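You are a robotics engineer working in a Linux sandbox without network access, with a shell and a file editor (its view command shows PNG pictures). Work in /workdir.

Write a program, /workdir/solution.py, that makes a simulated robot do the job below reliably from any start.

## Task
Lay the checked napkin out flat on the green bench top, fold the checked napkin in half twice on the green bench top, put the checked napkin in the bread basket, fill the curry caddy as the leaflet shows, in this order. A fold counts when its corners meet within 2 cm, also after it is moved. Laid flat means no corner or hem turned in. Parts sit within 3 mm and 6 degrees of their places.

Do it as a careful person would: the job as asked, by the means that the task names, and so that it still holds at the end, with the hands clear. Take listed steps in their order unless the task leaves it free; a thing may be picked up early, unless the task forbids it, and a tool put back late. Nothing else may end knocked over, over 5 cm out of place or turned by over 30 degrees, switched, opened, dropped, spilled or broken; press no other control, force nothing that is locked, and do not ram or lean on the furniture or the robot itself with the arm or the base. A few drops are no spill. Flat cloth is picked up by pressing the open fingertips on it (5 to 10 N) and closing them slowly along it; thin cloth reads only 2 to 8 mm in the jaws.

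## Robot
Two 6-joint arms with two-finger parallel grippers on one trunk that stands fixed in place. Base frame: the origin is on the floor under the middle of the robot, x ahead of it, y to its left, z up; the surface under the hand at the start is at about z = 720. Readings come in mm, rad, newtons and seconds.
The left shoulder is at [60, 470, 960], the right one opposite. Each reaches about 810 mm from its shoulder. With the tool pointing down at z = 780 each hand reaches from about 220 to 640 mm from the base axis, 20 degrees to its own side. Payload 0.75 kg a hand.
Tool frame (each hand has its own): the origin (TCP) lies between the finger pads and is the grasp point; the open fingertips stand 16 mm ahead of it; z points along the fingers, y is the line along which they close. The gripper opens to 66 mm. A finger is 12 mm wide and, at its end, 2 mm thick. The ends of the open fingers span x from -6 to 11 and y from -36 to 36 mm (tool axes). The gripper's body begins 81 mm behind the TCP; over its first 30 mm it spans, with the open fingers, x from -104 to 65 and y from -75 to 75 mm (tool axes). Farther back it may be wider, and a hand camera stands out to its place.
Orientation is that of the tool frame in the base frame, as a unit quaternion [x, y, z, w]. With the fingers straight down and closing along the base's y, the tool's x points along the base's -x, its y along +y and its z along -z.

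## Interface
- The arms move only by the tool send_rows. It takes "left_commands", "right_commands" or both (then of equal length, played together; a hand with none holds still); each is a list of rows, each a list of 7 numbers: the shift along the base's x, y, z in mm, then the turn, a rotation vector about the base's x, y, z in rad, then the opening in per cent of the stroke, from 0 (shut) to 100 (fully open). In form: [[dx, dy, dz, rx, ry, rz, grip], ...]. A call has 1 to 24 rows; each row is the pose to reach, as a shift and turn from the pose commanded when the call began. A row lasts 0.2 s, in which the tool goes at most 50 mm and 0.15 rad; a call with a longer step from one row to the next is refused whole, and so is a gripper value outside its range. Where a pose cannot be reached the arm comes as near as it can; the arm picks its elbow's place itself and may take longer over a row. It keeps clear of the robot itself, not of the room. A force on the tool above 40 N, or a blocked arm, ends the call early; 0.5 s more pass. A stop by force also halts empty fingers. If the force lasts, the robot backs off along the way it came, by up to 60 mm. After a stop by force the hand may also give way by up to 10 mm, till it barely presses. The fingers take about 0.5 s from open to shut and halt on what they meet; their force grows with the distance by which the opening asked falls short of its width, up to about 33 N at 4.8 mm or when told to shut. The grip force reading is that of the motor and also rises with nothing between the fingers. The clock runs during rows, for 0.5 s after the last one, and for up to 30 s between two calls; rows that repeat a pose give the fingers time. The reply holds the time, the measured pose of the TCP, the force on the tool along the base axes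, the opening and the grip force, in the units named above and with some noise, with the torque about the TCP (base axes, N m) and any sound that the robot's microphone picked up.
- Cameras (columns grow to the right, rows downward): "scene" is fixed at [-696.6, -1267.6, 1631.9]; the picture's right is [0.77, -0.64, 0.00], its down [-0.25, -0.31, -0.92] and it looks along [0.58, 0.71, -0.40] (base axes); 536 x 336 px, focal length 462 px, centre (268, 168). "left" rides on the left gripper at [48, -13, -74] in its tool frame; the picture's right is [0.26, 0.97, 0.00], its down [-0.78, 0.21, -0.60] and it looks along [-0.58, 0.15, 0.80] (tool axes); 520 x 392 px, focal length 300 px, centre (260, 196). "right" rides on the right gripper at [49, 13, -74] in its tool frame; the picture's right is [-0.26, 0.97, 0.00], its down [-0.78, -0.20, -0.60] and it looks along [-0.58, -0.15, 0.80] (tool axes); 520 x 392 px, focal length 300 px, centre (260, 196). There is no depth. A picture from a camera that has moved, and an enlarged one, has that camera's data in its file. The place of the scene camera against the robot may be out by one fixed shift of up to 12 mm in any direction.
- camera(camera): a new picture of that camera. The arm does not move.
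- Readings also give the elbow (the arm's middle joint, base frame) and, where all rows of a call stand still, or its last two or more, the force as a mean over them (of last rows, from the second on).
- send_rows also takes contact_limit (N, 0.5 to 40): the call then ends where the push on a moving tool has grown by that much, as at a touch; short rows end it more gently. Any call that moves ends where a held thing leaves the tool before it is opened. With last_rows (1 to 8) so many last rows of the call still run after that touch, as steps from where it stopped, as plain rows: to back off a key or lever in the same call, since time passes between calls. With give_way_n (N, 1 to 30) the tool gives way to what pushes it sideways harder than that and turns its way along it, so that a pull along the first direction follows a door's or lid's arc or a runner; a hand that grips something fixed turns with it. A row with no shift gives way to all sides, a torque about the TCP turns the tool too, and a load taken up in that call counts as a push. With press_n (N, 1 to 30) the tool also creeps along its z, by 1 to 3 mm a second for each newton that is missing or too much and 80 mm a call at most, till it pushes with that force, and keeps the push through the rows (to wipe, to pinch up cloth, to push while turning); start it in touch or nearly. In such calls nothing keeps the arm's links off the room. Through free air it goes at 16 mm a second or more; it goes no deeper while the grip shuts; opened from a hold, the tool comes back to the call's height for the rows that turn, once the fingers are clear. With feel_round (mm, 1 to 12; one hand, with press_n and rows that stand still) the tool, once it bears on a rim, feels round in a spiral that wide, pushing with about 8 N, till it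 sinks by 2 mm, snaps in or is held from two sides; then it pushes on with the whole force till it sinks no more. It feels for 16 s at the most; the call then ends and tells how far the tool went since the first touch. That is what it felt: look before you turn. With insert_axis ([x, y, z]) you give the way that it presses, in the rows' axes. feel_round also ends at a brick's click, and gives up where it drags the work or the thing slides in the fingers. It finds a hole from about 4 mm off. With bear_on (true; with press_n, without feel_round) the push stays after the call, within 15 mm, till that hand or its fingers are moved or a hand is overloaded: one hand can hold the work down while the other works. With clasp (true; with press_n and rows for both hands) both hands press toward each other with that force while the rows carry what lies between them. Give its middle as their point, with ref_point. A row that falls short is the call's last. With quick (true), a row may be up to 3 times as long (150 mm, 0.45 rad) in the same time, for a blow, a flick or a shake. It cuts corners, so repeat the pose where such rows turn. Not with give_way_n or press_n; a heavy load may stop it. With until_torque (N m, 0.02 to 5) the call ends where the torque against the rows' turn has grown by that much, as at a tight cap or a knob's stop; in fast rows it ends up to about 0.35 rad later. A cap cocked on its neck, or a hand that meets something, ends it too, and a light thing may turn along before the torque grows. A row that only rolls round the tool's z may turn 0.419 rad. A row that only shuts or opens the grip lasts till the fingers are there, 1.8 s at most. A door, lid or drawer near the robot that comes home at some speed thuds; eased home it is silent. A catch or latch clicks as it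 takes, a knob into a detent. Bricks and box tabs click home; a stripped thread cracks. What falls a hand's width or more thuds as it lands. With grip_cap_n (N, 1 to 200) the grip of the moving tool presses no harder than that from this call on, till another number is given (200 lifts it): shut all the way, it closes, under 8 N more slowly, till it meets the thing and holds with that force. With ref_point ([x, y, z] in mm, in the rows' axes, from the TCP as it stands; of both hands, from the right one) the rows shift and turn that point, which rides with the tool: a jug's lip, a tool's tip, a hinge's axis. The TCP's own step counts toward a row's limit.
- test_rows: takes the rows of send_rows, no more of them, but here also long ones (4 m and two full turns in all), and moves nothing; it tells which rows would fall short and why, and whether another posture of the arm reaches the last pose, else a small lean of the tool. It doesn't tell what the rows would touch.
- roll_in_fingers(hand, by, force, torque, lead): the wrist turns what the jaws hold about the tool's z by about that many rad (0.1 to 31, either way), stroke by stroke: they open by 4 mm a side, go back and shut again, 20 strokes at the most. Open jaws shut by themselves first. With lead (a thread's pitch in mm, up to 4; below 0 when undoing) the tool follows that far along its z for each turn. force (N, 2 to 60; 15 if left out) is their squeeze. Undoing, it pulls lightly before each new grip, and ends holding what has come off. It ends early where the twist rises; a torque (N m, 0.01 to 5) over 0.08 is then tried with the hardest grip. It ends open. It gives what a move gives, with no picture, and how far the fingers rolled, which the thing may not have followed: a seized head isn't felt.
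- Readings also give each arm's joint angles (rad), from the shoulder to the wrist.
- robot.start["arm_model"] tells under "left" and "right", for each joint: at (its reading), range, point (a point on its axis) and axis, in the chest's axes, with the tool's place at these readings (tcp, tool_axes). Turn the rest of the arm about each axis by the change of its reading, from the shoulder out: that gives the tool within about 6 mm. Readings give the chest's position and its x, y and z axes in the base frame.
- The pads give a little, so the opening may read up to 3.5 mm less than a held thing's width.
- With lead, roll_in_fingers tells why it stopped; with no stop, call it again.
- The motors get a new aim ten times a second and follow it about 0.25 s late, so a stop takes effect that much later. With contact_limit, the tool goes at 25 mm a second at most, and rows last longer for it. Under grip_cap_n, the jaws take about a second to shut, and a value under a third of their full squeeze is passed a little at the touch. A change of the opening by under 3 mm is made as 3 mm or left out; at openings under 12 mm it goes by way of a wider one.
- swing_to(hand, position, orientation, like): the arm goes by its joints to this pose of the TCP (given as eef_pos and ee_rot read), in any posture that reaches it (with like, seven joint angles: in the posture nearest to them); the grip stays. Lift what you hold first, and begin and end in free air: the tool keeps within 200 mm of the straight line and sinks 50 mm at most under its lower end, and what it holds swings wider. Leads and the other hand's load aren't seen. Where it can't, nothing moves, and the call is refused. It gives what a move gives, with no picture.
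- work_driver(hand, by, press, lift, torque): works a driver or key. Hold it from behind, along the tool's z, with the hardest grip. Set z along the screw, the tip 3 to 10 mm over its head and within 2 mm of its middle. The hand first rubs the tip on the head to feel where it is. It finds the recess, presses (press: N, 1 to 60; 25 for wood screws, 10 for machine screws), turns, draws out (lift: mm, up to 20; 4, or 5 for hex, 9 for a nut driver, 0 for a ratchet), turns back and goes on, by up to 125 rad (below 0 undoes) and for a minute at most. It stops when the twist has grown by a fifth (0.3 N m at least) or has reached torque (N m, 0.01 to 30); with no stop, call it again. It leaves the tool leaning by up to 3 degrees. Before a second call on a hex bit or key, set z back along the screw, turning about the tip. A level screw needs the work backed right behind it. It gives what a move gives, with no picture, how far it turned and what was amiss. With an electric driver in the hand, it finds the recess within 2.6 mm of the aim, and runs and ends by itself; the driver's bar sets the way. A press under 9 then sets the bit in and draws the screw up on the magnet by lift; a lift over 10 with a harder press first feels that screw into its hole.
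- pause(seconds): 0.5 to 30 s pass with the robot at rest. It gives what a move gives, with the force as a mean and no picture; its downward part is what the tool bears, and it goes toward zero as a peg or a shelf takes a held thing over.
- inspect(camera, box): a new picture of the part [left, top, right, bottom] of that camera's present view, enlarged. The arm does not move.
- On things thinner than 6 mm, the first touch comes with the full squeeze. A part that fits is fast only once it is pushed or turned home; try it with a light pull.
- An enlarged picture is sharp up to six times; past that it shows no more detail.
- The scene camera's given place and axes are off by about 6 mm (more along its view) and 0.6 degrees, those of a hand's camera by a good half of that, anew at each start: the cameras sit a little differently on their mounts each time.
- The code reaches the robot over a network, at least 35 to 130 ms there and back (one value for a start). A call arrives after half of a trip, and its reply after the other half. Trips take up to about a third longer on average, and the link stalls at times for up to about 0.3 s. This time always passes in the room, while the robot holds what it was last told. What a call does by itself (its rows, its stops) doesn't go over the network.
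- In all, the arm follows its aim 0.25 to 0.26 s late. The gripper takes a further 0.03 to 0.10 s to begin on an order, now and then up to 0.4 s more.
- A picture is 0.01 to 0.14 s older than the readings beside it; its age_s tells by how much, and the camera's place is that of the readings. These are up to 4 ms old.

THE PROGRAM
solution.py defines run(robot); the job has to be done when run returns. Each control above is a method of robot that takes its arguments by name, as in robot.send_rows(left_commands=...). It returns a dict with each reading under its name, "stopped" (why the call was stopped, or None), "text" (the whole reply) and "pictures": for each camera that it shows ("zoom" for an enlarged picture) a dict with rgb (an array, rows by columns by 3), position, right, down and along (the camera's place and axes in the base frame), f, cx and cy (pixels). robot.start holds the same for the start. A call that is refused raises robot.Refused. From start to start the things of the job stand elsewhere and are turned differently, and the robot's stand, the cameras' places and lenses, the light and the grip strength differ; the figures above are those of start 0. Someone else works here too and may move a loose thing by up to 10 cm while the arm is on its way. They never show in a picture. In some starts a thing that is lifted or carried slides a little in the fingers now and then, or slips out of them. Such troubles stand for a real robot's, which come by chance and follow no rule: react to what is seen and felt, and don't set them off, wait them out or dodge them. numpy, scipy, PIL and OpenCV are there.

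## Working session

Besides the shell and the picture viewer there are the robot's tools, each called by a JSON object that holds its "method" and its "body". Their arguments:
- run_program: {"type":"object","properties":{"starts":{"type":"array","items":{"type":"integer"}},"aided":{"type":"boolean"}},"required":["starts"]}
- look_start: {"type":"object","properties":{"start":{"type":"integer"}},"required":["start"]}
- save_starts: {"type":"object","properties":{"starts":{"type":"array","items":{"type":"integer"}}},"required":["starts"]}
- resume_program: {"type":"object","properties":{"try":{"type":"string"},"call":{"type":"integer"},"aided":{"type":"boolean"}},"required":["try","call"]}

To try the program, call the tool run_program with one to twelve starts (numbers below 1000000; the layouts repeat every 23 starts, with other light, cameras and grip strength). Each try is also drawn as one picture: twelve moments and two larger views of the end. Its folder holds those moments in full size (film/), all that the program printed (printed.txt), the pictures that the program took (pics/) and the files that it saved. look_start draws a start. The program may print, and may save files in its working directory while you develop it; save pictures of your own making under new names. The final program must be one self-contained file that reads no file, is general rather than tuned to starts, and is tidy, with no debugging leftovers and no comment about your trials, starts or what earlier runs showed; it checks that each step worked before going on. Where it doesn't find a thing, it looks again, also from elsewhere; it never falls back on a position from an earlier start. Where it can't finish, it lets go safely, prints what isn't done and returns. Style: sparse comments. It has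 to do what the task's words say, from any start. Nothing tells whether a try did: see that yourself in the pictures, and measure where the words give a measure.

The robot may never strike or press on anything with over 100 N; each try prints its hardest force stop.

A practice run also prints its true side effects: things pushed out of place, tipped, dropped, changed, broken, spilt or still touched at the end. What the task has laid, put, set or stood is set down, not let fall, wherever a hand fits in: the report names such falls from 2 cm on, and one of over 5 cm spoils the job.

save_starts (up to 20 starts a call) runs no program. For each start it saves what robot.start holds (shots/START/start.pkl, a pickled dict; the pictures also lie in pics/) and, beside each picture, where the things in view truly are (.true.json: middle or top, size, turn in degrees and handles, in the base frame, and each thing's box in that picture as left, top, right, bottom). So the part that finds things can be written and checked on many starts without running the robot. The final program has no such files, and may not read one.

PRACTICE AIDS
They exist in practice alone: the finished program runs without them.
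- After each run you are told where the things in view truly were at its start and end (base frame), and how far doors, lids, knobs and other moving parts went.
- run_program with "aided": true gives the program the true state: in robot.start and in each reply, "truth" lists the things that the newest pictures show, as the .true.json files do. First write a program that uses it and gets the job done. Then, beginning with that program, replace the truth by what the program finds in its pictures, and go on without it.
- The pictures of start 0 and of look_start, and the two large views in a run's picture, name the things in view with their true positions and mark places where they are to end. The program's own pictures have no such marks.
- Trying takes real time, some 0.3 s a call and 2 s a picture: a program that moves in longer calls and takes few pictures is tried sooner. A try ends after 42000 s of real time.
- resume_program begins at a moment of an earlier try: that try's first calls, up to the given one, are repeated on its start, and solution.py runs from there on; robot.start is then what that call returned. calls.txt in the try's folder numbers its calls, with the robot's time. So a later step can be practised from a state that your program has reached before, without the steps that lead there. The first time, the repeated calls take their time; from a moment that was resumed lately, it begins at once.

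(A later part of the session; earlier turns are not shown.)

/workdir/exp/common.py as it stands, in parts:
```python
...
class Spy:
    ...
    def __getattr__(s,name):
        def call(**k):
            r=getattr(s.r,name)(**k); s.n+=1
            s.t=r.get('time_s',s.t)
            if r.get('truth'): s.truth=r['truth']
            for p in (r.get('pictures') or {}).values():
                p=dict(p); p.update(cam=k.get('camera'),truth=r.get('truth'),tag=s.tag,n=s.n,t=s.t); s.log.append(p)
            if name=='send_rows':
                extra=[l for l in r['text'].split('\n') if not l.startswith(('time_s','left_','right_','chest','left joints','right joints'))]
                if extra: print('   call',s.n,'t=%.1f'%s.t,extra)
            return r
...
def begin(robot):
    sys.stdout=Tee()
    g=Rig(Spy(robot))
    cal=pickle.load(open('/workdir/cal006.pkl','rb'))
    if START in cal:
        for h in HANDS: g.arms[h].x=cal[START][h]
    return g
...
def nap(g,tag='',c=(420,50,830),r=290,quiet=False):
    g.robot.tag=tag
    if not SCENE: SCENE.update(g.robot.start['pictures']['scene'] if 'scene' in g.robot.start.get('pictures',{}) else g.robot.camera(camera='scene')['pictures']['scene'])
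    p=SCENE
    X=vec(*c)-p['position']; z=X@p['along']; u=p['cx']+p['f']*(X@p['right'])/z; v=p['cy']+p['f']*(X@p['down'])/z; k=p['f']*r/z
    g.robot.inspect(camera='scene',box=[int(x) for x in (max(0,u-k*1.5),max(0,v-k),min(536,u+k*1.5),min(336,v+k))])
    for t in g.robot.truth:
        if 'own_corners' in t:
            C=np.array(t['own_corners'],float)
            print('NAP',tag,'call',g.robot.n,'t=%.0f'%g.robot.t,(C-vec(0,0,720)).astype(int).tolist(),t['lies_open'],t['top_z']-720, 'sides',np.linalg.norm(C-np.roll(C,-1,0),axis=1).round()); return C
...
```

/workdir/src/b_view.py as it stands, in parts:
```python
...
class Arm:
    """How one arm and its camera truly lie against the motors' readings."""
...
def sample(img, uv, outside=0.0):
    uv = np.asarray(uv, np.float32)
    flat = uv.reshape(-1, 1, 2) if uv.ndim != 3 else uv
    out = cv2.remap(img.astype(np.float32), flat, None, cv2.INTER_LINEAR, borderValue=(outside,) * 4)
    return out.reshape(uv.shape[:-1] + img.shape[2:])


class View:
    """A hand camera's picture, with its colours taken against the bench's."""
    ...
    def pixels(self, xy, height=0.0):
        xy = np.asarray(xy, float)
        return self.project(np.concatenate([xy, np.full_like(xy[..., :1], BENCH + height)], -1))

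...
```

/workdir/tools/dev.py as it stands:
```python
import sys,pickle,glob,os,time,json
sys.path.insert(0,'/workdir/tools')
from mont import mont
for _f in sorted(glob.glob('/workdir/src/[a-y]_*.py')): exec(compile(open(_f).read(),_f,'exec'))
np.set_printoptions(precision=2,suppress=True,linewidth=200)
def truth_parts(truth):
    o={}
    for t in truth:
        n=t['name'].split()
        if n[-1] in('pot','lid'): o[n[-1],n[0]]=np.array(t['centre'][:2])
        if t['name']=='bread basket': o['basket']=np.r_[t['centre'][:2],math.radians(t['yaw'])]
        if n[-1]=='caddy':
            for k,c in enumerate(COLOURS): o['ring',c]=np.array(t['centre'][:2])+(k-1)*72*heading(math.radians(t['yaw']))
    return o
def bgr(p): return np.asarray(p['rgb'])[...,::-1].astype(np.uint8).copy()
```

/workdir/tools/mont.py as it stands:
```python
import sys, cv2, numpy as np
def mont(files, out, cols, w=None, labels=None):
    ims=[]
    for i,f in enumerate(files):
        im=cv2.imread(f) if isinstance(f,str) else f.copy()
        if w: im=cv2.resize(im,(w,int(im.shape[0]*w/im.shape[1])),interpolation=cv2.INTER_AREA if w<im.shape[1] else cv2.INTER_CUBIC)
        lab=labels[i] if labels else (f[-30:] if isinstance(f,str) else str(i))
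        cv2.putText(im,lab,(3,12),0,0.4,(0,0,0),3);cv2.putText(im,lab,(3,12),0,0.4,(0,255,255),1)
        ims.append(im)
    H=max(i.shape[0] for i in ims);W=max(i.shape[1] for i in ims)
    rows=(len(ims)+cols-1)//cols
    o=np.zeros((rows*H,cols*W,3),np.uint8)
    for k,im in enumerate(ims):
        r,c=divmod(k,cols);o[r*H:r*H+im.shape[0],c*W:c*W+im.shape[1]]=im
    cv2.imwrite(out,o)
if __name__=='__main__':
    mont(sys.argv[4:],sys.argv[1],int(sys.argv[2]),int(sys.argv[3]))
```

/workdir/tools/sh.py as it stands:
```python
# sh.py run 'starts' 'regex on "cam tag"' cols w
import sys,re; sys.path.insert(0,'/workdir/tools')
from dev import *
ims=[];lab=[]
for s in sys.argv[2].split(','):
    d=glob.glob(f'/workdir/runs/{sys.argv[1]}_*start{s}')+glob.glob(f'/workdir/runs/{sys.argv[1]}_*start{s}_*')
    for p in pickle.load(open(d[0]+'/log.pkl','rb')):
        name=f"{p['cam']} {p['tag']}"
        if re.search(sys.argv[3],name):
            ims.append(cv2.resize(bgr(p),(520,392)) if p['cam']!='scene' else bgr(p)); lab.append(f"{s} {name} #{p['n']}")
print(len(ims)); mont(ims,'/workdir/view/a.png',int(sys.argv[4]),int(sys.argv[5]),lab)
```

```bash
cd /workdir; for s in 0 2 3 5 8 9 11; do echo == $s; grep -E "NAP (state|fold)|pinch \[| up |call.*\['|Error" runs/009_start$s/log.txt | sed 's/np.float64//g' | cut -c1-150; done; python3 tools/sh.py 009 0,2,3,5,8,9,11 'left (state|fold)' 10 190
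```

```text
== 0
NAP state0 call 4 t=3 [[197, 65, 11], [293, 20, 1], [413, 67, 8], [273, 223, 23]] 0.27 60.0 sides [106. 129. 210. 176.]
A0 pinch [298. 212.] [238.  56.] gap 167 {'left': (0.3), 'right': (0.25)}
   call 11 t=18.3 ['stopped in row 4 (left hand): the held thing left the tool; the commanded pose is now the measured one']
  A0 up l [293.8 211.6  43.4]  F [2.2, -1.4, -3.5] open 13.3 32.9
  A0 up r [238.6  50.8  38.8]  F [-0.3, -0.4, -2.8] open 0.0 25.8
NAP state1 call 19 t=26 [[195, 44, 5], [293, 20, 1], [420, 74, 8], [267, 236, 8]] 0.29 53.0 sides [101. 138. 223. 205.]
A1 pinch [282. 216.] [270. -10.] gap 226 {'left': (0.05), 'right': (0.05)}
   call 27 t=47.0 ['stopped in row 3 (right hand): the held thing left the tool; the commanded pose is now the measured one']
  A1 up l [276.7 220.1  40.6]  F [-0.3, 0.4, -0.2] open 1.9 6.9
  A1 up r [272.5 -17.6  32.8]  F [1.0, 0.1, 0.4] open 0.0 25.6
NAP state2 call 34 t=53 [[192, 40, 4], [287, 33, 1], [417, 116, 1], [258, 247, 5]] 0.29 47.0 sides [ 95. 154. 206. 217.]
A2 pinch [276. 226.] [230.  60.] gap 172 {'left': (0.25), 'right': (0.25)}
  A2 up l [272.5 229.8  40.3]  F [2.7, -2.6, -3.0] open 1.6 32.8
  A2 up r [231.4  55.4  33.4]  F [0.7, 3.0, -3.2] open 0.0 25.8
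NAP state3 call 49 t=77 [[192, 40, 4], [287, 33, 1], [418, 116, 1], [250, 250, 1]] 0.3 47.0 sides [ 95. 155. 215. 218.]
== 2
NAP state0 call 4 t=4 [[310, 75, 1], [386, 5, 0], [525, 5, 1], [408, 103, 14]] 0.21 67.0 sides [103. 139. 153. 103.]
A0 pinch [450. 132.] [344.  64.] gap 126 {'left': (0.4), 'right': (0.45)}
  A0 up l [442.8 135.2  32.2]  F [6.5, -3.5, -3.0] open 2.1 27.1
  A0 up r [341.5  55.7  26.8]  F [2.3, 6.0, -2.9] open 1.8 26.9
   call 31 t=45.9 ['left hand out of reach, approached as far as the arm can: row 17 (row 17: joint 5 at its end (1 is at the shoulder); short by 11.0
NAP state1 call 34 t=46 [[523, -66, 32], [282, 51, 22], [330, 232, 1], [531, 86, 17]] 0.5 41.0 sides [268. 188. 249. 153.]
A1 pinch [378. 262.] [296.  26.] gap 250 {'left': (-0.0), 'right': (-0.0)}
   call 37 t=52.0 ['stops so far: 1, the hardest at 47 N', 'stopped in row 2 (left hand): the force on the tool passed its limit at 47 N (the readings
   call 38 t=53.8 ['stops so far: 1, the hardest at 47 N']
   call 41 t=60.5 ['stops so far: 1, the hardest at 47 N']
   call 42 t=61.7 ['stops so far: 1, the hardest at 47 N']
  A1 up l [375.5 263.   41.2]  F [1.2, -0.3, -2.7] open 0.0 20.7
  A1 up r [291.1  17.7  28.8]  F [-0.1, -1.4, -3.0] open 1.5 27.0
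   call 45 t=64.0 ['stops so far: 1, the hardest at 47 N']
   call 46 t=68.4 ['stops so far: 1, the hardest at 47 N']
NAP state2 call 49 t=68 [[525, -66, 32], [267, 50, 16], [333, 233, 1], [539, 80, 11]] 0.52 38.0 sides [283. 195. 257. 148.]
A2 pinch [346. 212.] [290.  32.] gap 189 {'left': (0.2), 'right': (0.2)}
   call 50 t=72.0 ['stops so far: 1, the hardest at 47 N']
   call 51 t=73.6 ['stops so far: 1, the hardest at 47 N']
   call 52 t=74.6 ['stops so far: 1, the hardest at 47 N']
   call 53 t=76.8 ['stops so far: 1, the hardest at 47 N']
   call 56 t=84.1 ['stops so far: 1, the hardest at 47 N']
   call 57 t=85.8 ['stops so far: 1, the hardest at 47 N']
  A2 up l [339.8 215.5  38.4]  F [2.3, -1.1, -2.1] open 1.8 27.1
  A2 up r [285.6  25.9  29.6]  F [2.4, 5.7, -2.8] open 2.4 27.1
   call 60 t=88.7 ['stops so far: 1, the hardest at 47 N']
   call 61 t=89.6 ['stops so far: 1, the hardest at 47 N']
   call 65 t=91.5 ['stops so far: 1, the hardest at 47 N']
   call 67 t=96.0 ['stops so far: 1, the hardest at 47 N']
   call 71 t=103.0 ['stops so far: 1, the hardest at 47 N']
   call 72 t=104.3 ['stops so far: 1, the hardest at 47 N']
   call 75 t=108.2 ['left hand out of reach, approached as far as the arm can: row 16 (row 16: joint 5 at its end (1 is at the shoulder); short by 12.
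NAP state3 call 78 t=108 [[347, -100, 1], [498, -36, 31], [513, 168, 5], [301, 155, 1]] 0.53 40.0 sides [167. 206. 212. 259.]
== 3
NAP state0 call 4 t=4 [[296, 25, 3], [348, -69, 1], [495, -57, 1], [352, 89, 1]] 0.22 80.0 sides [107. 147. 204.  85.]
A0 pinch [418.  82.] [470. -36.] gap 129 {'left': (0.4), 'right': (0.4)}
  A0 up l [412.9  87.6  31.6]  F [3.7, -3.6, -2.9] open 2.3 32.7
  A0 up r [461.5 -42.2  24.9]  F [5.5, 3.9, -3.1] open 1.9 12.5
   call 31 t=48.1 ['left hand out of reach, approached as far as the arm can: row 17 (row 17: joint 5 at its end (1 is at the shoulder); short by 21.0
NAP state1 call 34 t=48 [[337, 186, 1], [290, -59, 1], [505, -158, 5], [472, 154, 8]] 0.68 33.0 sides [249. 237. 314. 139.]
B1 pinch [443.9 115.8] [ 469.5 -126.6] gap 244 {'left': (-0.0), 'right': (-0.0)}
  B1 up l [435.9 118.3  30.1]  F [4.5, -4.7, -3.8] open 1.5 33.4
  B1 up r [ 461.5 -130.9   28.9]  F [4.9, 5.2, -2.1] open 1.9 33.2
   call 59 t=77.5 ['left hand out of reach, approached as far as the arm can: row 16 (row 16: joint 5 at its end (1 is at the shoulder); short by 21.0
NAP state2 call 62 t=78 [[442, 250, 1], [368, -43, 1], [469, -182, 2], [335, 118, 1]] 0.52 25.0 sides [302. 172. 329. 170.]
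B2 pinch [378.5  99.1] [ 483.9 -137. ] gap 259 {'left': (-0.0), 'right': (-0.0)}
  B2 up l [372.1 101.2  35.5]  F [3.1, -3.8, -2.1] open 1.5 33.0
  B2 up r [ 477.4 -140.7   31.9]  F [5.7, 4.1, -2.0] open 2.3 11.9
   call 87 t=115.0 ['left hand out of reach, approached as far as the arm can: row 16 (row 16: joint 5 at its end (1 is at the shoulder); short by 15.
NAP state3 call 90 t=115 [[416, 247, 5], [395, 64, 1], [528, -161, 1], [247, -37, 1]] 0.65 22.0 sides [184. 261. 307. 331.]
== 5
NAP state0 call 4 t=3 [[236, 118, 1], [254, -22, 1], [392, -21, 1], [351, 187, 1]] 0.29 66.0 sides [141. 138. 212. 134.]
A0 pinch [414. 170.] [250.  -2.] gap 238 {'left': (-0.0), 'right': (-0.0)}
   call 12 t=22.4 ['stopped in row 3 (right hand): the held thing left the tool; the commanded pose is now the measured one']
  A0 up l [408.6 174.9  35.8]  F [0.4, -1.2, -0.2] open 1.4 24.6
  A0 up r [248.   -9.6  32.7]  F [1.3, 2.0, -0.3] open 0.0 19.5
   call 16 t=29.6 ['left hand out of reach, approached as far as the arm can: row 21 (row 21: joint 5 at its end (1 is at the shoulder); short by 19.0
NAP state1 call 19 t=30 [[231, 125, 1], [256, -26, 1], [411, -13, 3], [351, 207, 1]] 0.33 63.0 sides [153. 156. 228. 145.]
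A1 pinch [370. 192.] [252.  -8.] gap 232 {'left': (0.05), 'right': (-0.0)}
   call 27 t=47.6 ['stopped in row 3 (right hand): the held thing left the tool; the commanded pose is now the measured one']
  A1 up l [366.1 197.7  38.6]  F [-0.8, 0.6, 0.2] open 2.0 25.0
  A1 up r [252.3 -16.6  32.7]  F [1.0, 1.7, 0.2] open 0.0 19.7
   call 31 t=54.6 ['left hand out of reach, approached as far as the arm can: row 20 (row 20: joint 5 at its end (1 is at the shoulder); short by 7.0 
NAP state2 call 34 t=55 [[225, 122, 1], [254, -29, 1], [432, -16, 14], [332, 217, 1]] 0.37 60.0 sides [154. 179. 254. 143.]
A2 pinch [356. 202.] [252. -10.] gap 236 {'left': (-0.0), 'right': (-0.0)}
  A2 up l [350.2 205.3  37.5]  F [3.4, -2.7, -2.1] open 2.0 24.7
  A2 up r [247.8 -12.9  31.6]  F [2.2, 5.3, -2.5] open 0.0 20.2
NAP state3 call 49 t=75 [[220, 118, 1], [256, -35, 1], [458, 2, 16], [319, 228, 1]] 0.4 56.0 sides [157. 206. 266. 148.]
== 8
NAP state0 call 4 t=4 [[354, 78, 1], [396, -33, 5], [544, -14, 1], [531, 199, 1]] 0.28 64.0 sides [119. 149. 213. 214.]
A0 pinch [532. 180.] [386.  78.] gap 178 {'left': (0.1), 'right': (0.35)}
  A0 up l [527.1 184.5  29.4]  F [6.9, -3.7, -1.4] open 1.7 32.6
  A0 up r [377.   71.1  23.8]  F [4.8, 7.4, -3.1] open 2.0 33.2
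   call 31 t=50.0 ['left hand out of reach, approached as far as the arm can: row 16 (row 16: joint 5 at its end (1 is at the shoulder); short by 12.0
NAP state1 call 34 t=50 [[550, -134, 8], [227, -127, 2], [228, 201, -5], [542, 183, 19]] 0.93 19.0 sides [323. 328. 315. 317.]
F1 pinch [385.5 145.7] [388.  -84.2] gap 230 {'left': (0.05), 'right': (-0.0)}
  F1 up l [378.1 145.5  35.9]  F [3.0, -6.0, -2.8] open 1.8 32.8
  F1 up r [385.  -86.8  33.9]  F [3.8, 7.1, -1.7] open 1.7 32.5
NAP fold1 call 60 t=79 [[455, -135, 3], [414, -64, 1], [416, 204, 1], [452, 186, 18]] 0.49 35.0 sides [ 82. 268.  44. 321.]
  F2 up l [354.2  52.4  17.2]  F [3.0, -5.3, -2.7] open 1.7 33.4
NAP fold2 call 79 t=103 [[430, -30, 1], [323, -52, 1], [382, 70, 1], [397, 52, 1]] 0.3 32.0 sides [109. 136.  23.  88.]
== 9
   call 1 t=3.7 ['head pan, tilt: [0.222, 0.953]']
NAP state0 call 4 t=4 [[346, 93, 1], [414, -16, 1], [519, 15, 1], [438, 212, 1]] 0.3 66.0 sides [128. 109. 213. 150.]
A0 pinch [448. 194.] [392. -20.] gap 221 {'left': (0.1), 'right': (0.05)}
   call 5 t=8.0 ['head pan, tilt: [0.222, 0.953]']
   call 6 t=9.4 ['head pan, tilt: [0.222, 0.953]']
   call 7 t=10.4 ['head pan, tilt: [0.222, 0.953]']
   call 8 t=12.2 ['head pan, tilt: [0.222, 0.953]']
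   call 11 t=14.4 ['head pan, tilt: [0.222, 0.953]']
   call 12 t=15.6 ['head pan, tilt: [0.222, 0.953]']
  A0 up l [440.5 198.9  32.1]  F [1.1, 0.4, -2.2] open 1.8 33.5
  A0 up r [384.8 -27.2  28.4]  F [3.5, 4.6, -3.3] open 1.4 33.0
   call 15 t=18.7 ['head pan, tilt: [0.222, 0.953]']
   call 16 t=19.5 ['head pan, tilt: [0.222, 0.953]']
   call 17 t=23.4 ['head pan, tilt: [0.222, 0.953]']
   call 18 t=24.2 ['head pan, tilt: [0.222, 0.953]']
   call 19 t=25.5 ['head pan, tilt: [0.222, 0.953]', "stopped in row 1 (left hand): the force on the tool changed by as much as was asked; the command
   call 23 t=27.6 ['head pan, tilt: [0.222, 0.953]']
   call 25 t=32.1 ['head pan, tilt: [0.222, 0.953]']
   call 29 t=34.2 ['head pan, tilt: [0.222, 0.953]']
   call 30 t=35.6 ['head pan, tilt: [0.222, 0.953]']
   call 33 t=39.6 ['left hand out of reach, approached as far as the arm can: row 16 (row 16: joint 5 at its end (1 is at the shoulder); short by 26.0
NAP state1 call 36 t=40 [[343, -68, 2], [446, -237, 4], [306, -27, 1], [508, 151, 14]] 0.47 35.0 sides [198. 252. 270. 274.]
A1 pinch [518. 144.] [338. -22.] gap 245 {'left': (-0.0), 'right': (-0.0)}
   call 37 t=44.2 ['head pan, tilt: [0.222, 0.953]']
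   call 38 t=45.7 ['head pan, tilt: [0.222, 0.953]']
   call 39 t=46.7 ['head pan, tilt: [0.222, 0.953]']
   call 40 t=48.5 ['head pan, tilt: [0.222, 0.953]']
   call 43 t=50.9 ['head pan, tilt: [0.222, 0.953]']
   call 44 t=52.1 ['head pan, tilt: [0.222, 0.953]']
  A1 up l [512.5 149.   28. ]  F [6.8, -4.7, -2.0] open 0.0 25.9
  A1 up r [334.7 -29.5  28.2]  F [2.1, 3.2, -1.9] open 0.0 25.8
   call 47 t=54.3 ['head pan, tilt: [0.222, 0.953]']
   call 48 t=59.3 ['left hand out of reach, approached as far as the arm can: row 22 (row 22: joint 5 at its end (1 is at the shoulder); short by 41.0
NAP state2 call 51 t=59 [[343, -63, 2], [447, -237, 5], [309, -28, 1], [529, 126, 6]] 0.46 33.0 sides [203. 250. 269. 265.]
A2 pinch [512. 142.] [338. -20.] gap 238 {'left': (-0.0), 'right': (-0.0)}
   call 52 t=63.9 ['head pan, tilt: [0.222, 0.953]']
   call 53 t=65.2 ['head pan, tilt: [0.222, 0.953]']
   call 54 t=66.2 ['head pan, tilt: [0.222, 0.953]']
   call 55 t=68.0 ['head pan, tilt: [0.222, 0.953]']
   call 58 t=70.4 ['head pan, tilt: [0.222, 0.953]', 'stopped in row 4 (left hand): the held thing left the tool; the commanded pose is now the measur
   call 59 t=71.6 ['head pan, tilt: [0.222, 0.953]']
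  A2 up l [507.3 141.   38.3]  F [0.1, 0.5, -2.6] open 0.0 24.7
  A2 up r [333.  -20.1  39.4]  F [3.1, 4.9, -3.4] open 1.9 33.2
   call 62 t=74.0 ['head pan, tilt: [0.222, 0.953]']
   call 63 t=79.0 ['left hand out of reach, approached as far as the arm can: row 22 (row 22: joint 5 at its end (1 is at the shoulder); short by 35.0
NAP state3 call 66 t=79 [[324, -49, 2], [440, -225, 4], [284, -21, 1], [507, 144, 5]] 0.48 29.0 sides [211. 257. 277. 266.]
== 11
NAP state0 call 4 t=4 [[355, 129, 1], [367, 1, 3], [521, -20, 1], [516, 198, 1]] 0.27 75.0 sides [129. 155. 218. 175.]
A0 pinch [540. 146.] [516.   6.] gap 142 {'left': (0.15), 'right': (0.55)}
  A0 up l [529.7 149.5  28.2]  F [2.8, -1.5, -2.9] open 0.0 21.2
  A0 up r [509.5  -2.1  22.4]  F [7.1, 5.7, -3.2] open 2.3 26.8
   call 16 t=28.3 ['left hand out of reach, approached as far as the arm can: row 17 (row 17: joint 5 at its end (1 is at the shoulder); short by 5.0 
NAP state1 call 19 t=28 [[355, 129, 1], [367, 1, 3], [535, -18, 1], [540, 195, 1]] 0.28 73.0 sides [129. 169. 213. 196.]
A1 pinch [536. 176.] [366.  38.] gap 219 {'left': (0.05), 'right': (0.1)}
  A1 up l [522.4 178.5  25.1]  F [0.8, -0.4, -1.9] open 1.3 27.0
  A1 up r [365.1  28.   28.9]  F [4.4, 8.9, -1.7] open 1.7 27.5
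NAP state2 call 48 t=68 [[260, 0, 1], [541, -138, 2], [391, -15, 1], [506, 133, 17]] 0.44 47.0 sides [313. 194. 188. 280.]
B2 pinch [305.5  13.3] [523.7 -93.8] gap 243 {'left': (-0.0), 'right': (-0.05)}
  B2 up l [305.5  21.2  31.1]  F [2.5, -4.4, -2.1] open 1.9 27.3
  B2 up r [515.3 -98.7  25.8]  F [1.6, 0.7, -2.9] open 0.0 22.5
NAP state3 call 63 t=89 [[259, 1, 1], [538, -139, 3], [391, -15, 1], [500, 119, 20]] 0.42 47.0 sides [312. 192. 174. 269.]
56
```

```bash
cd /workdir && sed -i "s/'chest','left joints','right joints'))\]/'chest','left joints','right joints','stops so far','head pan'))]/" exp/common.py && python3 - <<'E'
import sys; sys.path.insert(0,'/workdir/tools')
from dev import *
cal=pickle.load(open('cal006.pkl','rb'))
ims=[];lab=[]
G=np.dstack(np.meshgrid(np.arange(650,150,-1.6),np.arange(300,-250,-1.6),indexing='ij'))
for s in (2,3,8,9,11):
    L=[p for p in pickle.load(open(f'runs/009_start{s}/log.pkl','rb')) if p['cam']=='left' and p['f']>301]
    for p in (L+[L[-1]]*4)[:4]:
        a=Arm('left'); a.x=cal[s]['left']; v=View(a,p); im=sample(bgr(p),v.pixels(G,2)).astype(np.uint8)
        for t in p['truth']:
            for i,c in enumerate(t.get('own_corners',[])):
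                q=(int((300-c[1])/1.6),int((650-c[0])/1.6)); cv2.circle(im,q,3,(255,0,0),-1); cv2.putText(im,str(i),q,0,.6,(255,0,0),2)
        ims.append(im); lab.append(f"{s} {p['tag']}")
mont([ims[r*4+c] for c in range(4) for r in range(5)],'view/a.png',5,344,[lab[r*4+c] for c in range(4) for r in range(5)])
E
```

```text
(no output)
```

View /workdir/view/a.png

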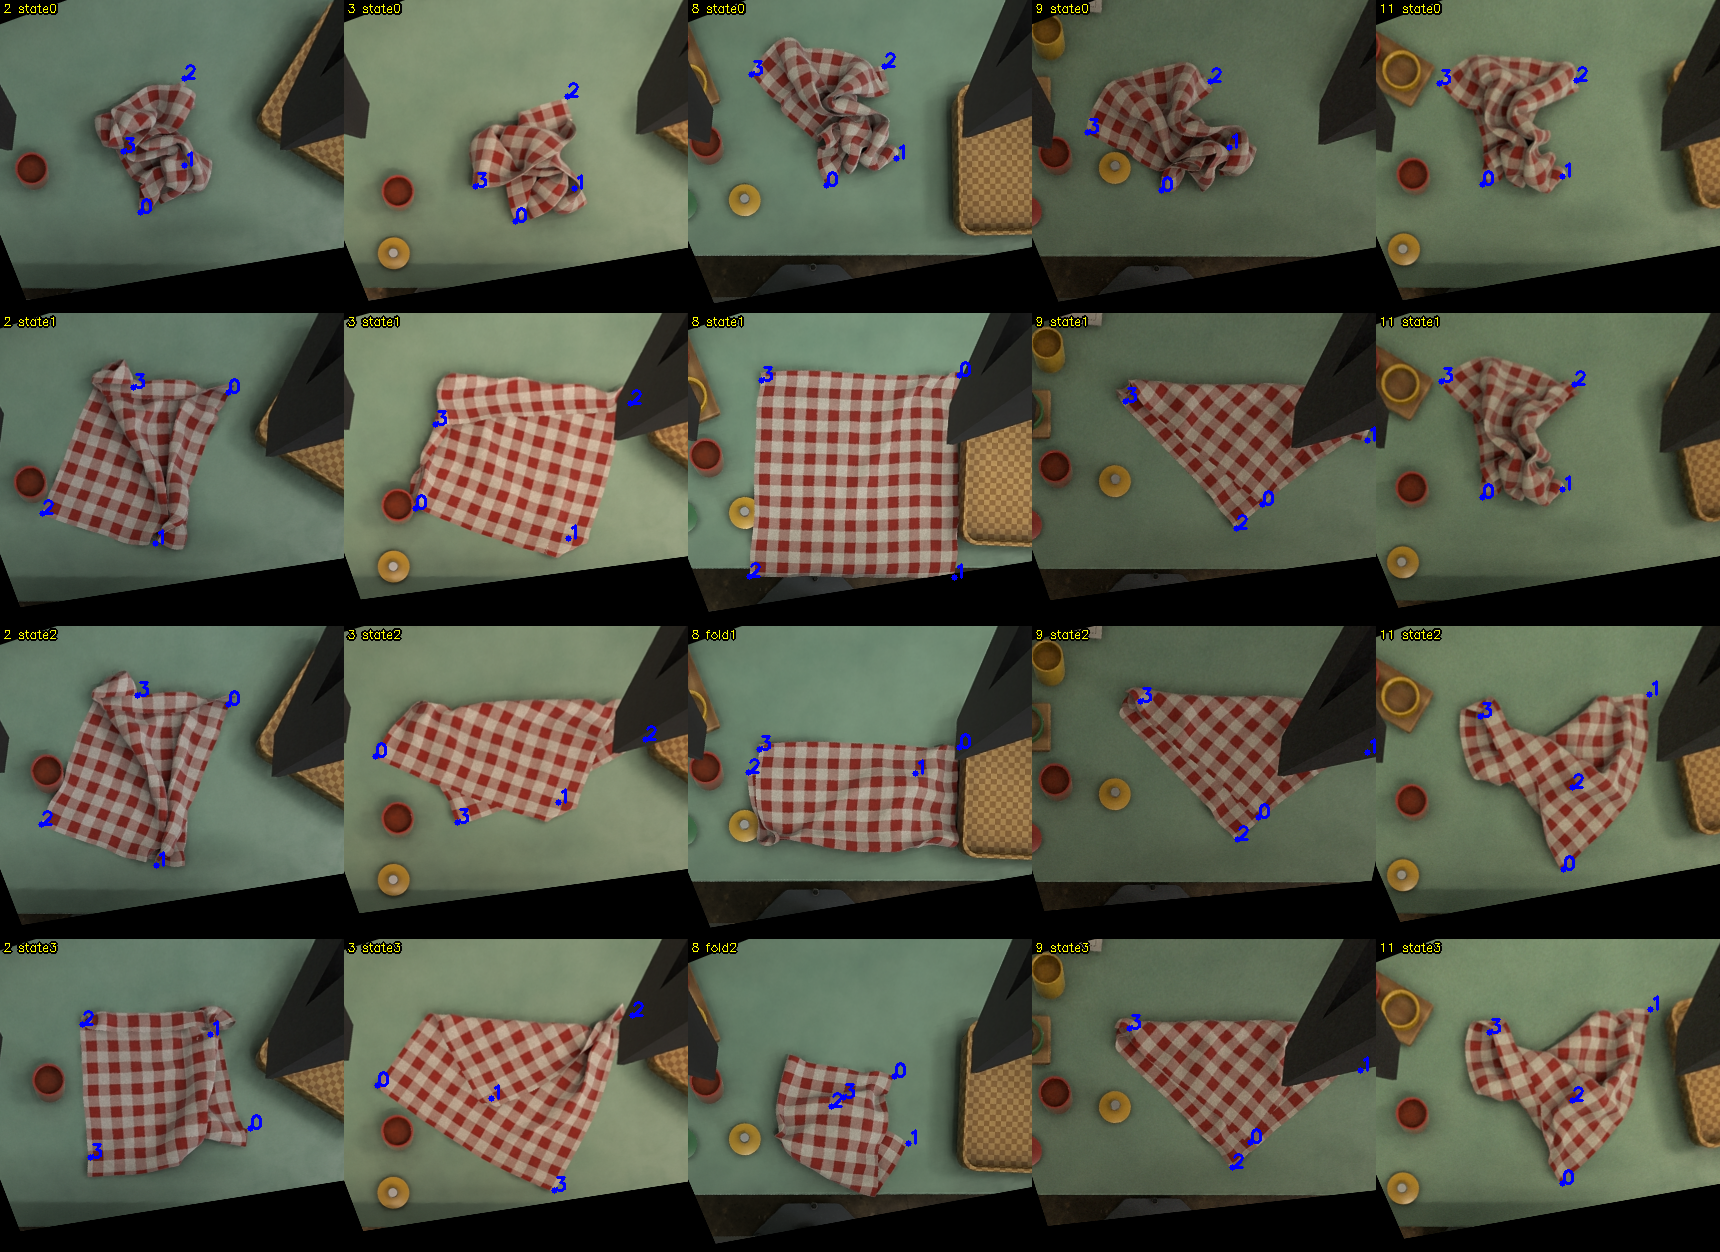

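```bash
cd /workdir && python3 - <<'E'
import sys; sys.path.insert(0,'/workdir/tools')
from dev import *
want=[(0,'right','A0'),(0,'right','A1'),(0,'right','A2'),(5,'right','A0'),(5,'right','A2'),(9,'left','A1'),(9,'right','A1'),(9,'right','A2'),(11,'left','A0'),(11,'right','B2'),(8,'left','F1'),(3,'left','B1')]
ims=[];lab=[]
for s,h,t in want:
    L=pickle.load(open(f'runs/009_start{s}/log.pkl','rb'))
    for u in (' touch',' up'):
        p=[p for p in L if p['cam']==h and p['tag']==t+u][0]; ims.append(bgr(p)[:300,60:460]); lab.append(f'{s} {h} {t}{u}')
    print(s,[l.strip()[:100] for l in open(f'runs/009_start{s}/log.txt') if l.startswith(f'  {t} touch {h[0]}')])
mont(ims,'view/a.png',6,300,lab)
E
grep -E "NAP|stretch" runs/009_start3/log.txt | cut -c1-150; grep -E "NAP|laid" runs/009_start8/log.txt | cut -c1-150
```

```text
0 ['A0 touch r [240.2  55.8  23.7] err [ 2.2 -0.2 23.7] F [-0.51, -2.27, 5.35] open 31.0 0.1']
0 ['A1 touch r [271.8  -5.3  -1.3] err [ 1.8  4.7 -1.3] F [-2.2, -4.95, 3.78] open 32.2 0.3']
0 ['A2 touch r [232.3  62.3  23.9] err [ 2.3  2.3 23.9] F [-0.19, -2.02, 5.17] open 31.6 0.0']
5 ['A0 touch r [250.    1.2   2.2] err [-0.   3.2  2.2] F [-1.47, -4.02, 5.31] open 31.9 0.0']
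5 ['A2 touch r [256.1  -6.5   2.3] err [4.1 3.5 2.3] F [-2.24, -4.83, 4.83] open 32.2 0.1']
9 ['A1 touch l [524.6 142.9   1.7] err [ 6.6 -1.1  1.7] F [-6.29, 4.49, 3.05] open 31.4 0.1']
9 ['A1 touch r [342.2 -19.3   3.8] err [4.2 2.7 3.8] F [-2.83, -5.24, 4.89] open 31.8 0.1']
9 ['A2 touch r [342.5 -15.9   3.5] err [4.5 4.1 3.5] F [-3.5, -5.18, 4.96] open 32.0 0.0']
11 ['A0 touch l [542.  150.5  -7.5] err [ 2.   4.5 -7.5] F [-4.87, 3.08, 2.2] open 32.2 0.1']
11 ['B2 touch r [527.6 -95.8   3.9] err [ 3.9 -2.   3.9] F [-7.26, -5.78, 5.03] open 40.2 0.6']
8 ['F1 touch l [389.3 144.5   5.3] err [ 3.8 -1.2  5.3] F [-3.34, 2.68, 6.8] open 37.4 0.2']
3 ['B1 touch l [448.  116.5  -6.2] err [ 4.1  0.7 -6.2] F [-3.62, 3.62, 2.14] open 39.9 0.1']
NAP state0 call 4 t=4 [[296, 25, 3], [348, -69, 1], [495, -57, 1], [352, 89, 1]] 0.22 80.0 sides [107. 147. 204.  85.]
  stretch from 126 to 267 l [329.3 143.4 327.3]  F [-3.0, 0.5, -2.9] open 2.3 33.4
  stretch from 126 to 267 r [ 328.7 -123.2  326.7]  F [-3.1, -2.2, -2.3] open 1.9 12.6
NAP A0 hang call 18 t=29 [[289, 108, 108], [326, -70, 46], [332, -145, 321], [293, 153, 306]] 0.12 341.0 sides [192. 285. 301. 203.]
NAP A0 before lay call 22 t=31 [[175, 98, 66], [205, -70, 3], [198, -140, 287], [160, 156, 265]] 0.12 298.0 sides [182. 293. 299. 208.]
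NAP A0 laid call 24 t=35 [[336, 186, 1], [293, -59, 1], [522, -138, 1], [477, 154, 6]] 0.65 33.0 sides [249. 242. 295. 145.]
NAP state1 call 34 t=48 [[337, 186, 1], [290, -59, 1], [505, -158, 5], [472, 154, 8]] 0.68 33.0 sides [249. 237. 314. 139.]
NAP B1 hang call 46 t=64 [[365, 209, 227], [344, -45, 137], [349, -167, 266], [367, 115, 131]] 0.18 338.0 sides [270. 178. 313. 134.]
NAP B1 before lay call 50 t=66 [[206, 221, 197], [198, -41, 113], [193, -169, 235], [205, 117, 102]] 0.16 309.0 sides [275. 177. 316. 141.]
NAP B1 laid call 52 t=71 [[443, 249, 1], [369, -43, 1], [479, -183, 7], [335, 117, 1]] 0.53 23.0 sides [301. 178. 333. 171.]
NAP state2 call 62 t=78 [[442, 250, 1], [368, -43, 1], [469, -182, 2], [335, 118, 1]] 0.52 25.0 sides [302. 172. 329. 170.]
NAP B2 hang call 74 t=101 [[346, 239, 217], [322, 78, 180], [338, -146, 315], [302, -32, 47]] 0.23 341.0 sides [167. 262. 293. 323.]
NAP B2 before lay call 78 t=104 [[169, 243, 188], [165, 74, 156], [184, -150, 293], [179, -36, 22]] 0.21 320.0 sides [172. 263. 294. 325.]
NAP B2 laid call 80 t=108 [[416, 247, 5], [395, 64, 1], [513, -159, 2], [247, -37, 1]] 0.63 23.0 sides [184. 252. 293. 331.]
NAP state3 call 90 t=115 [[416, 247, 5], [395, 64, 1], [528, -161, 1], [247, -37, 1]] 0.65 22.0 sides [184. 261. 307. 331.]
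NAP state0 call 4 t=4 [[354, 78, 1], [396, -33, 5], [544, -14, 1], [531, 199, 1]] 0.28 64.0 sides [119. 149. 213. 214.]
NAP A0 hang call 18 t=35 [[341, -140, 334], [276, -100, 35], [329, 183, 17], [331, 181, 321]] 0.08 340.0 sides [309. 288. 304. 321.]
NAP A0 before lay call 22 t=37 [[212, -135, 300], [185, -75, -3], [243, 192, 1], [202, 178, 289]] 0.16 308.0 sides [310. 273. 291. 313.]
  A0 laid l [528.9 166.    7.2] err [-7.1 -0.1 -1.8] F [-5.6, 2.3, 4.6] open 1.7 32.7
  A0 laid r [ 525.6 -104.3    7.9] err [-10.4   1.9  -1.1] F [-5.0, -1.4, 3.2] open 2.0 33.4
NAP A0 laid call 24 t=42 [[536, -131, 19], [227, -127, 4], [228, 201, -4], [528, 179, 1]] 0.89 19.0 sides [309. 328. 301. 311.]
NAP state1 call 34 t=50 [[550, -134, 8], [227, -127, 2], [228, 201, -5], [542, 183, 19]] 0.93 19.0 sides [323. 328. 315. 317.]
NAP F1 hang call 46 t=66 [[377, -130, 28], [363, -88, 34], [372, 198, 41], [417, 181, 29]] 0.14 187.0 sides [ 45. 286.  50. 314.]
NAP F1 before lay call 48 t=68 [[487, -127, 24], [482, -89, 30], [488, 195, 35], [523, 183, 24]] 0.14 183.0 sides [ 39. 284.  39. 312.]
  F1 laid l [312.3 149.4  13.7] err [2.3 4.4 4.7] F [2.4, -5.0, -2.5] open 1.8 33.2
  F1 laid r [308.2 -84.7  10.9] err [-1.8  0.3  1.9] F [2.1, 5.9, -2.3] open 1.7 33.3
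NAP F1 laid call 50 t=71 [[453, -136, 1], [414, -62, 1], [416, 204, 5], [449, 186, 20]] 0.47 27.0 sides [ 84. 266.  40. 323.]
NAP fold1 call 60 t=79 [[455, -135, 3], [414, -64, 1], [416, 204, 1], [452, 186, 18]] 0.49 35.0 sides [ 82. 268.  44. 321.]
NAP F2 pinched call 69 t=91 [[450, -120, 1], [410, -58, 1], [410, 196, 1], [445, 179, 19]] 0.46 34.0 sides [ 74. 254.  43. 300.]
NAP F2 hang call 71 t=94 [[440, -45, 1], [374, -40, 1], [371, 41, 1], [402, 17, 25]] 0.14 187.0 sides [66. 81. 46. 77.]
NAP F2 laid call 73 t=97 [[425, -26, 1], [322, -52, 1], [382, 70, 1], [396, 53, 1]] 0.3 36.0 sides [106. 136.  22.  84.]
NAP fold2 call 79 t=103 [[430, -30, 1], [323, -52, 1], [382, 70, 1], [397, 52, 1]] 0.3 32.0 sides [109. 136.  23.  88.]
```

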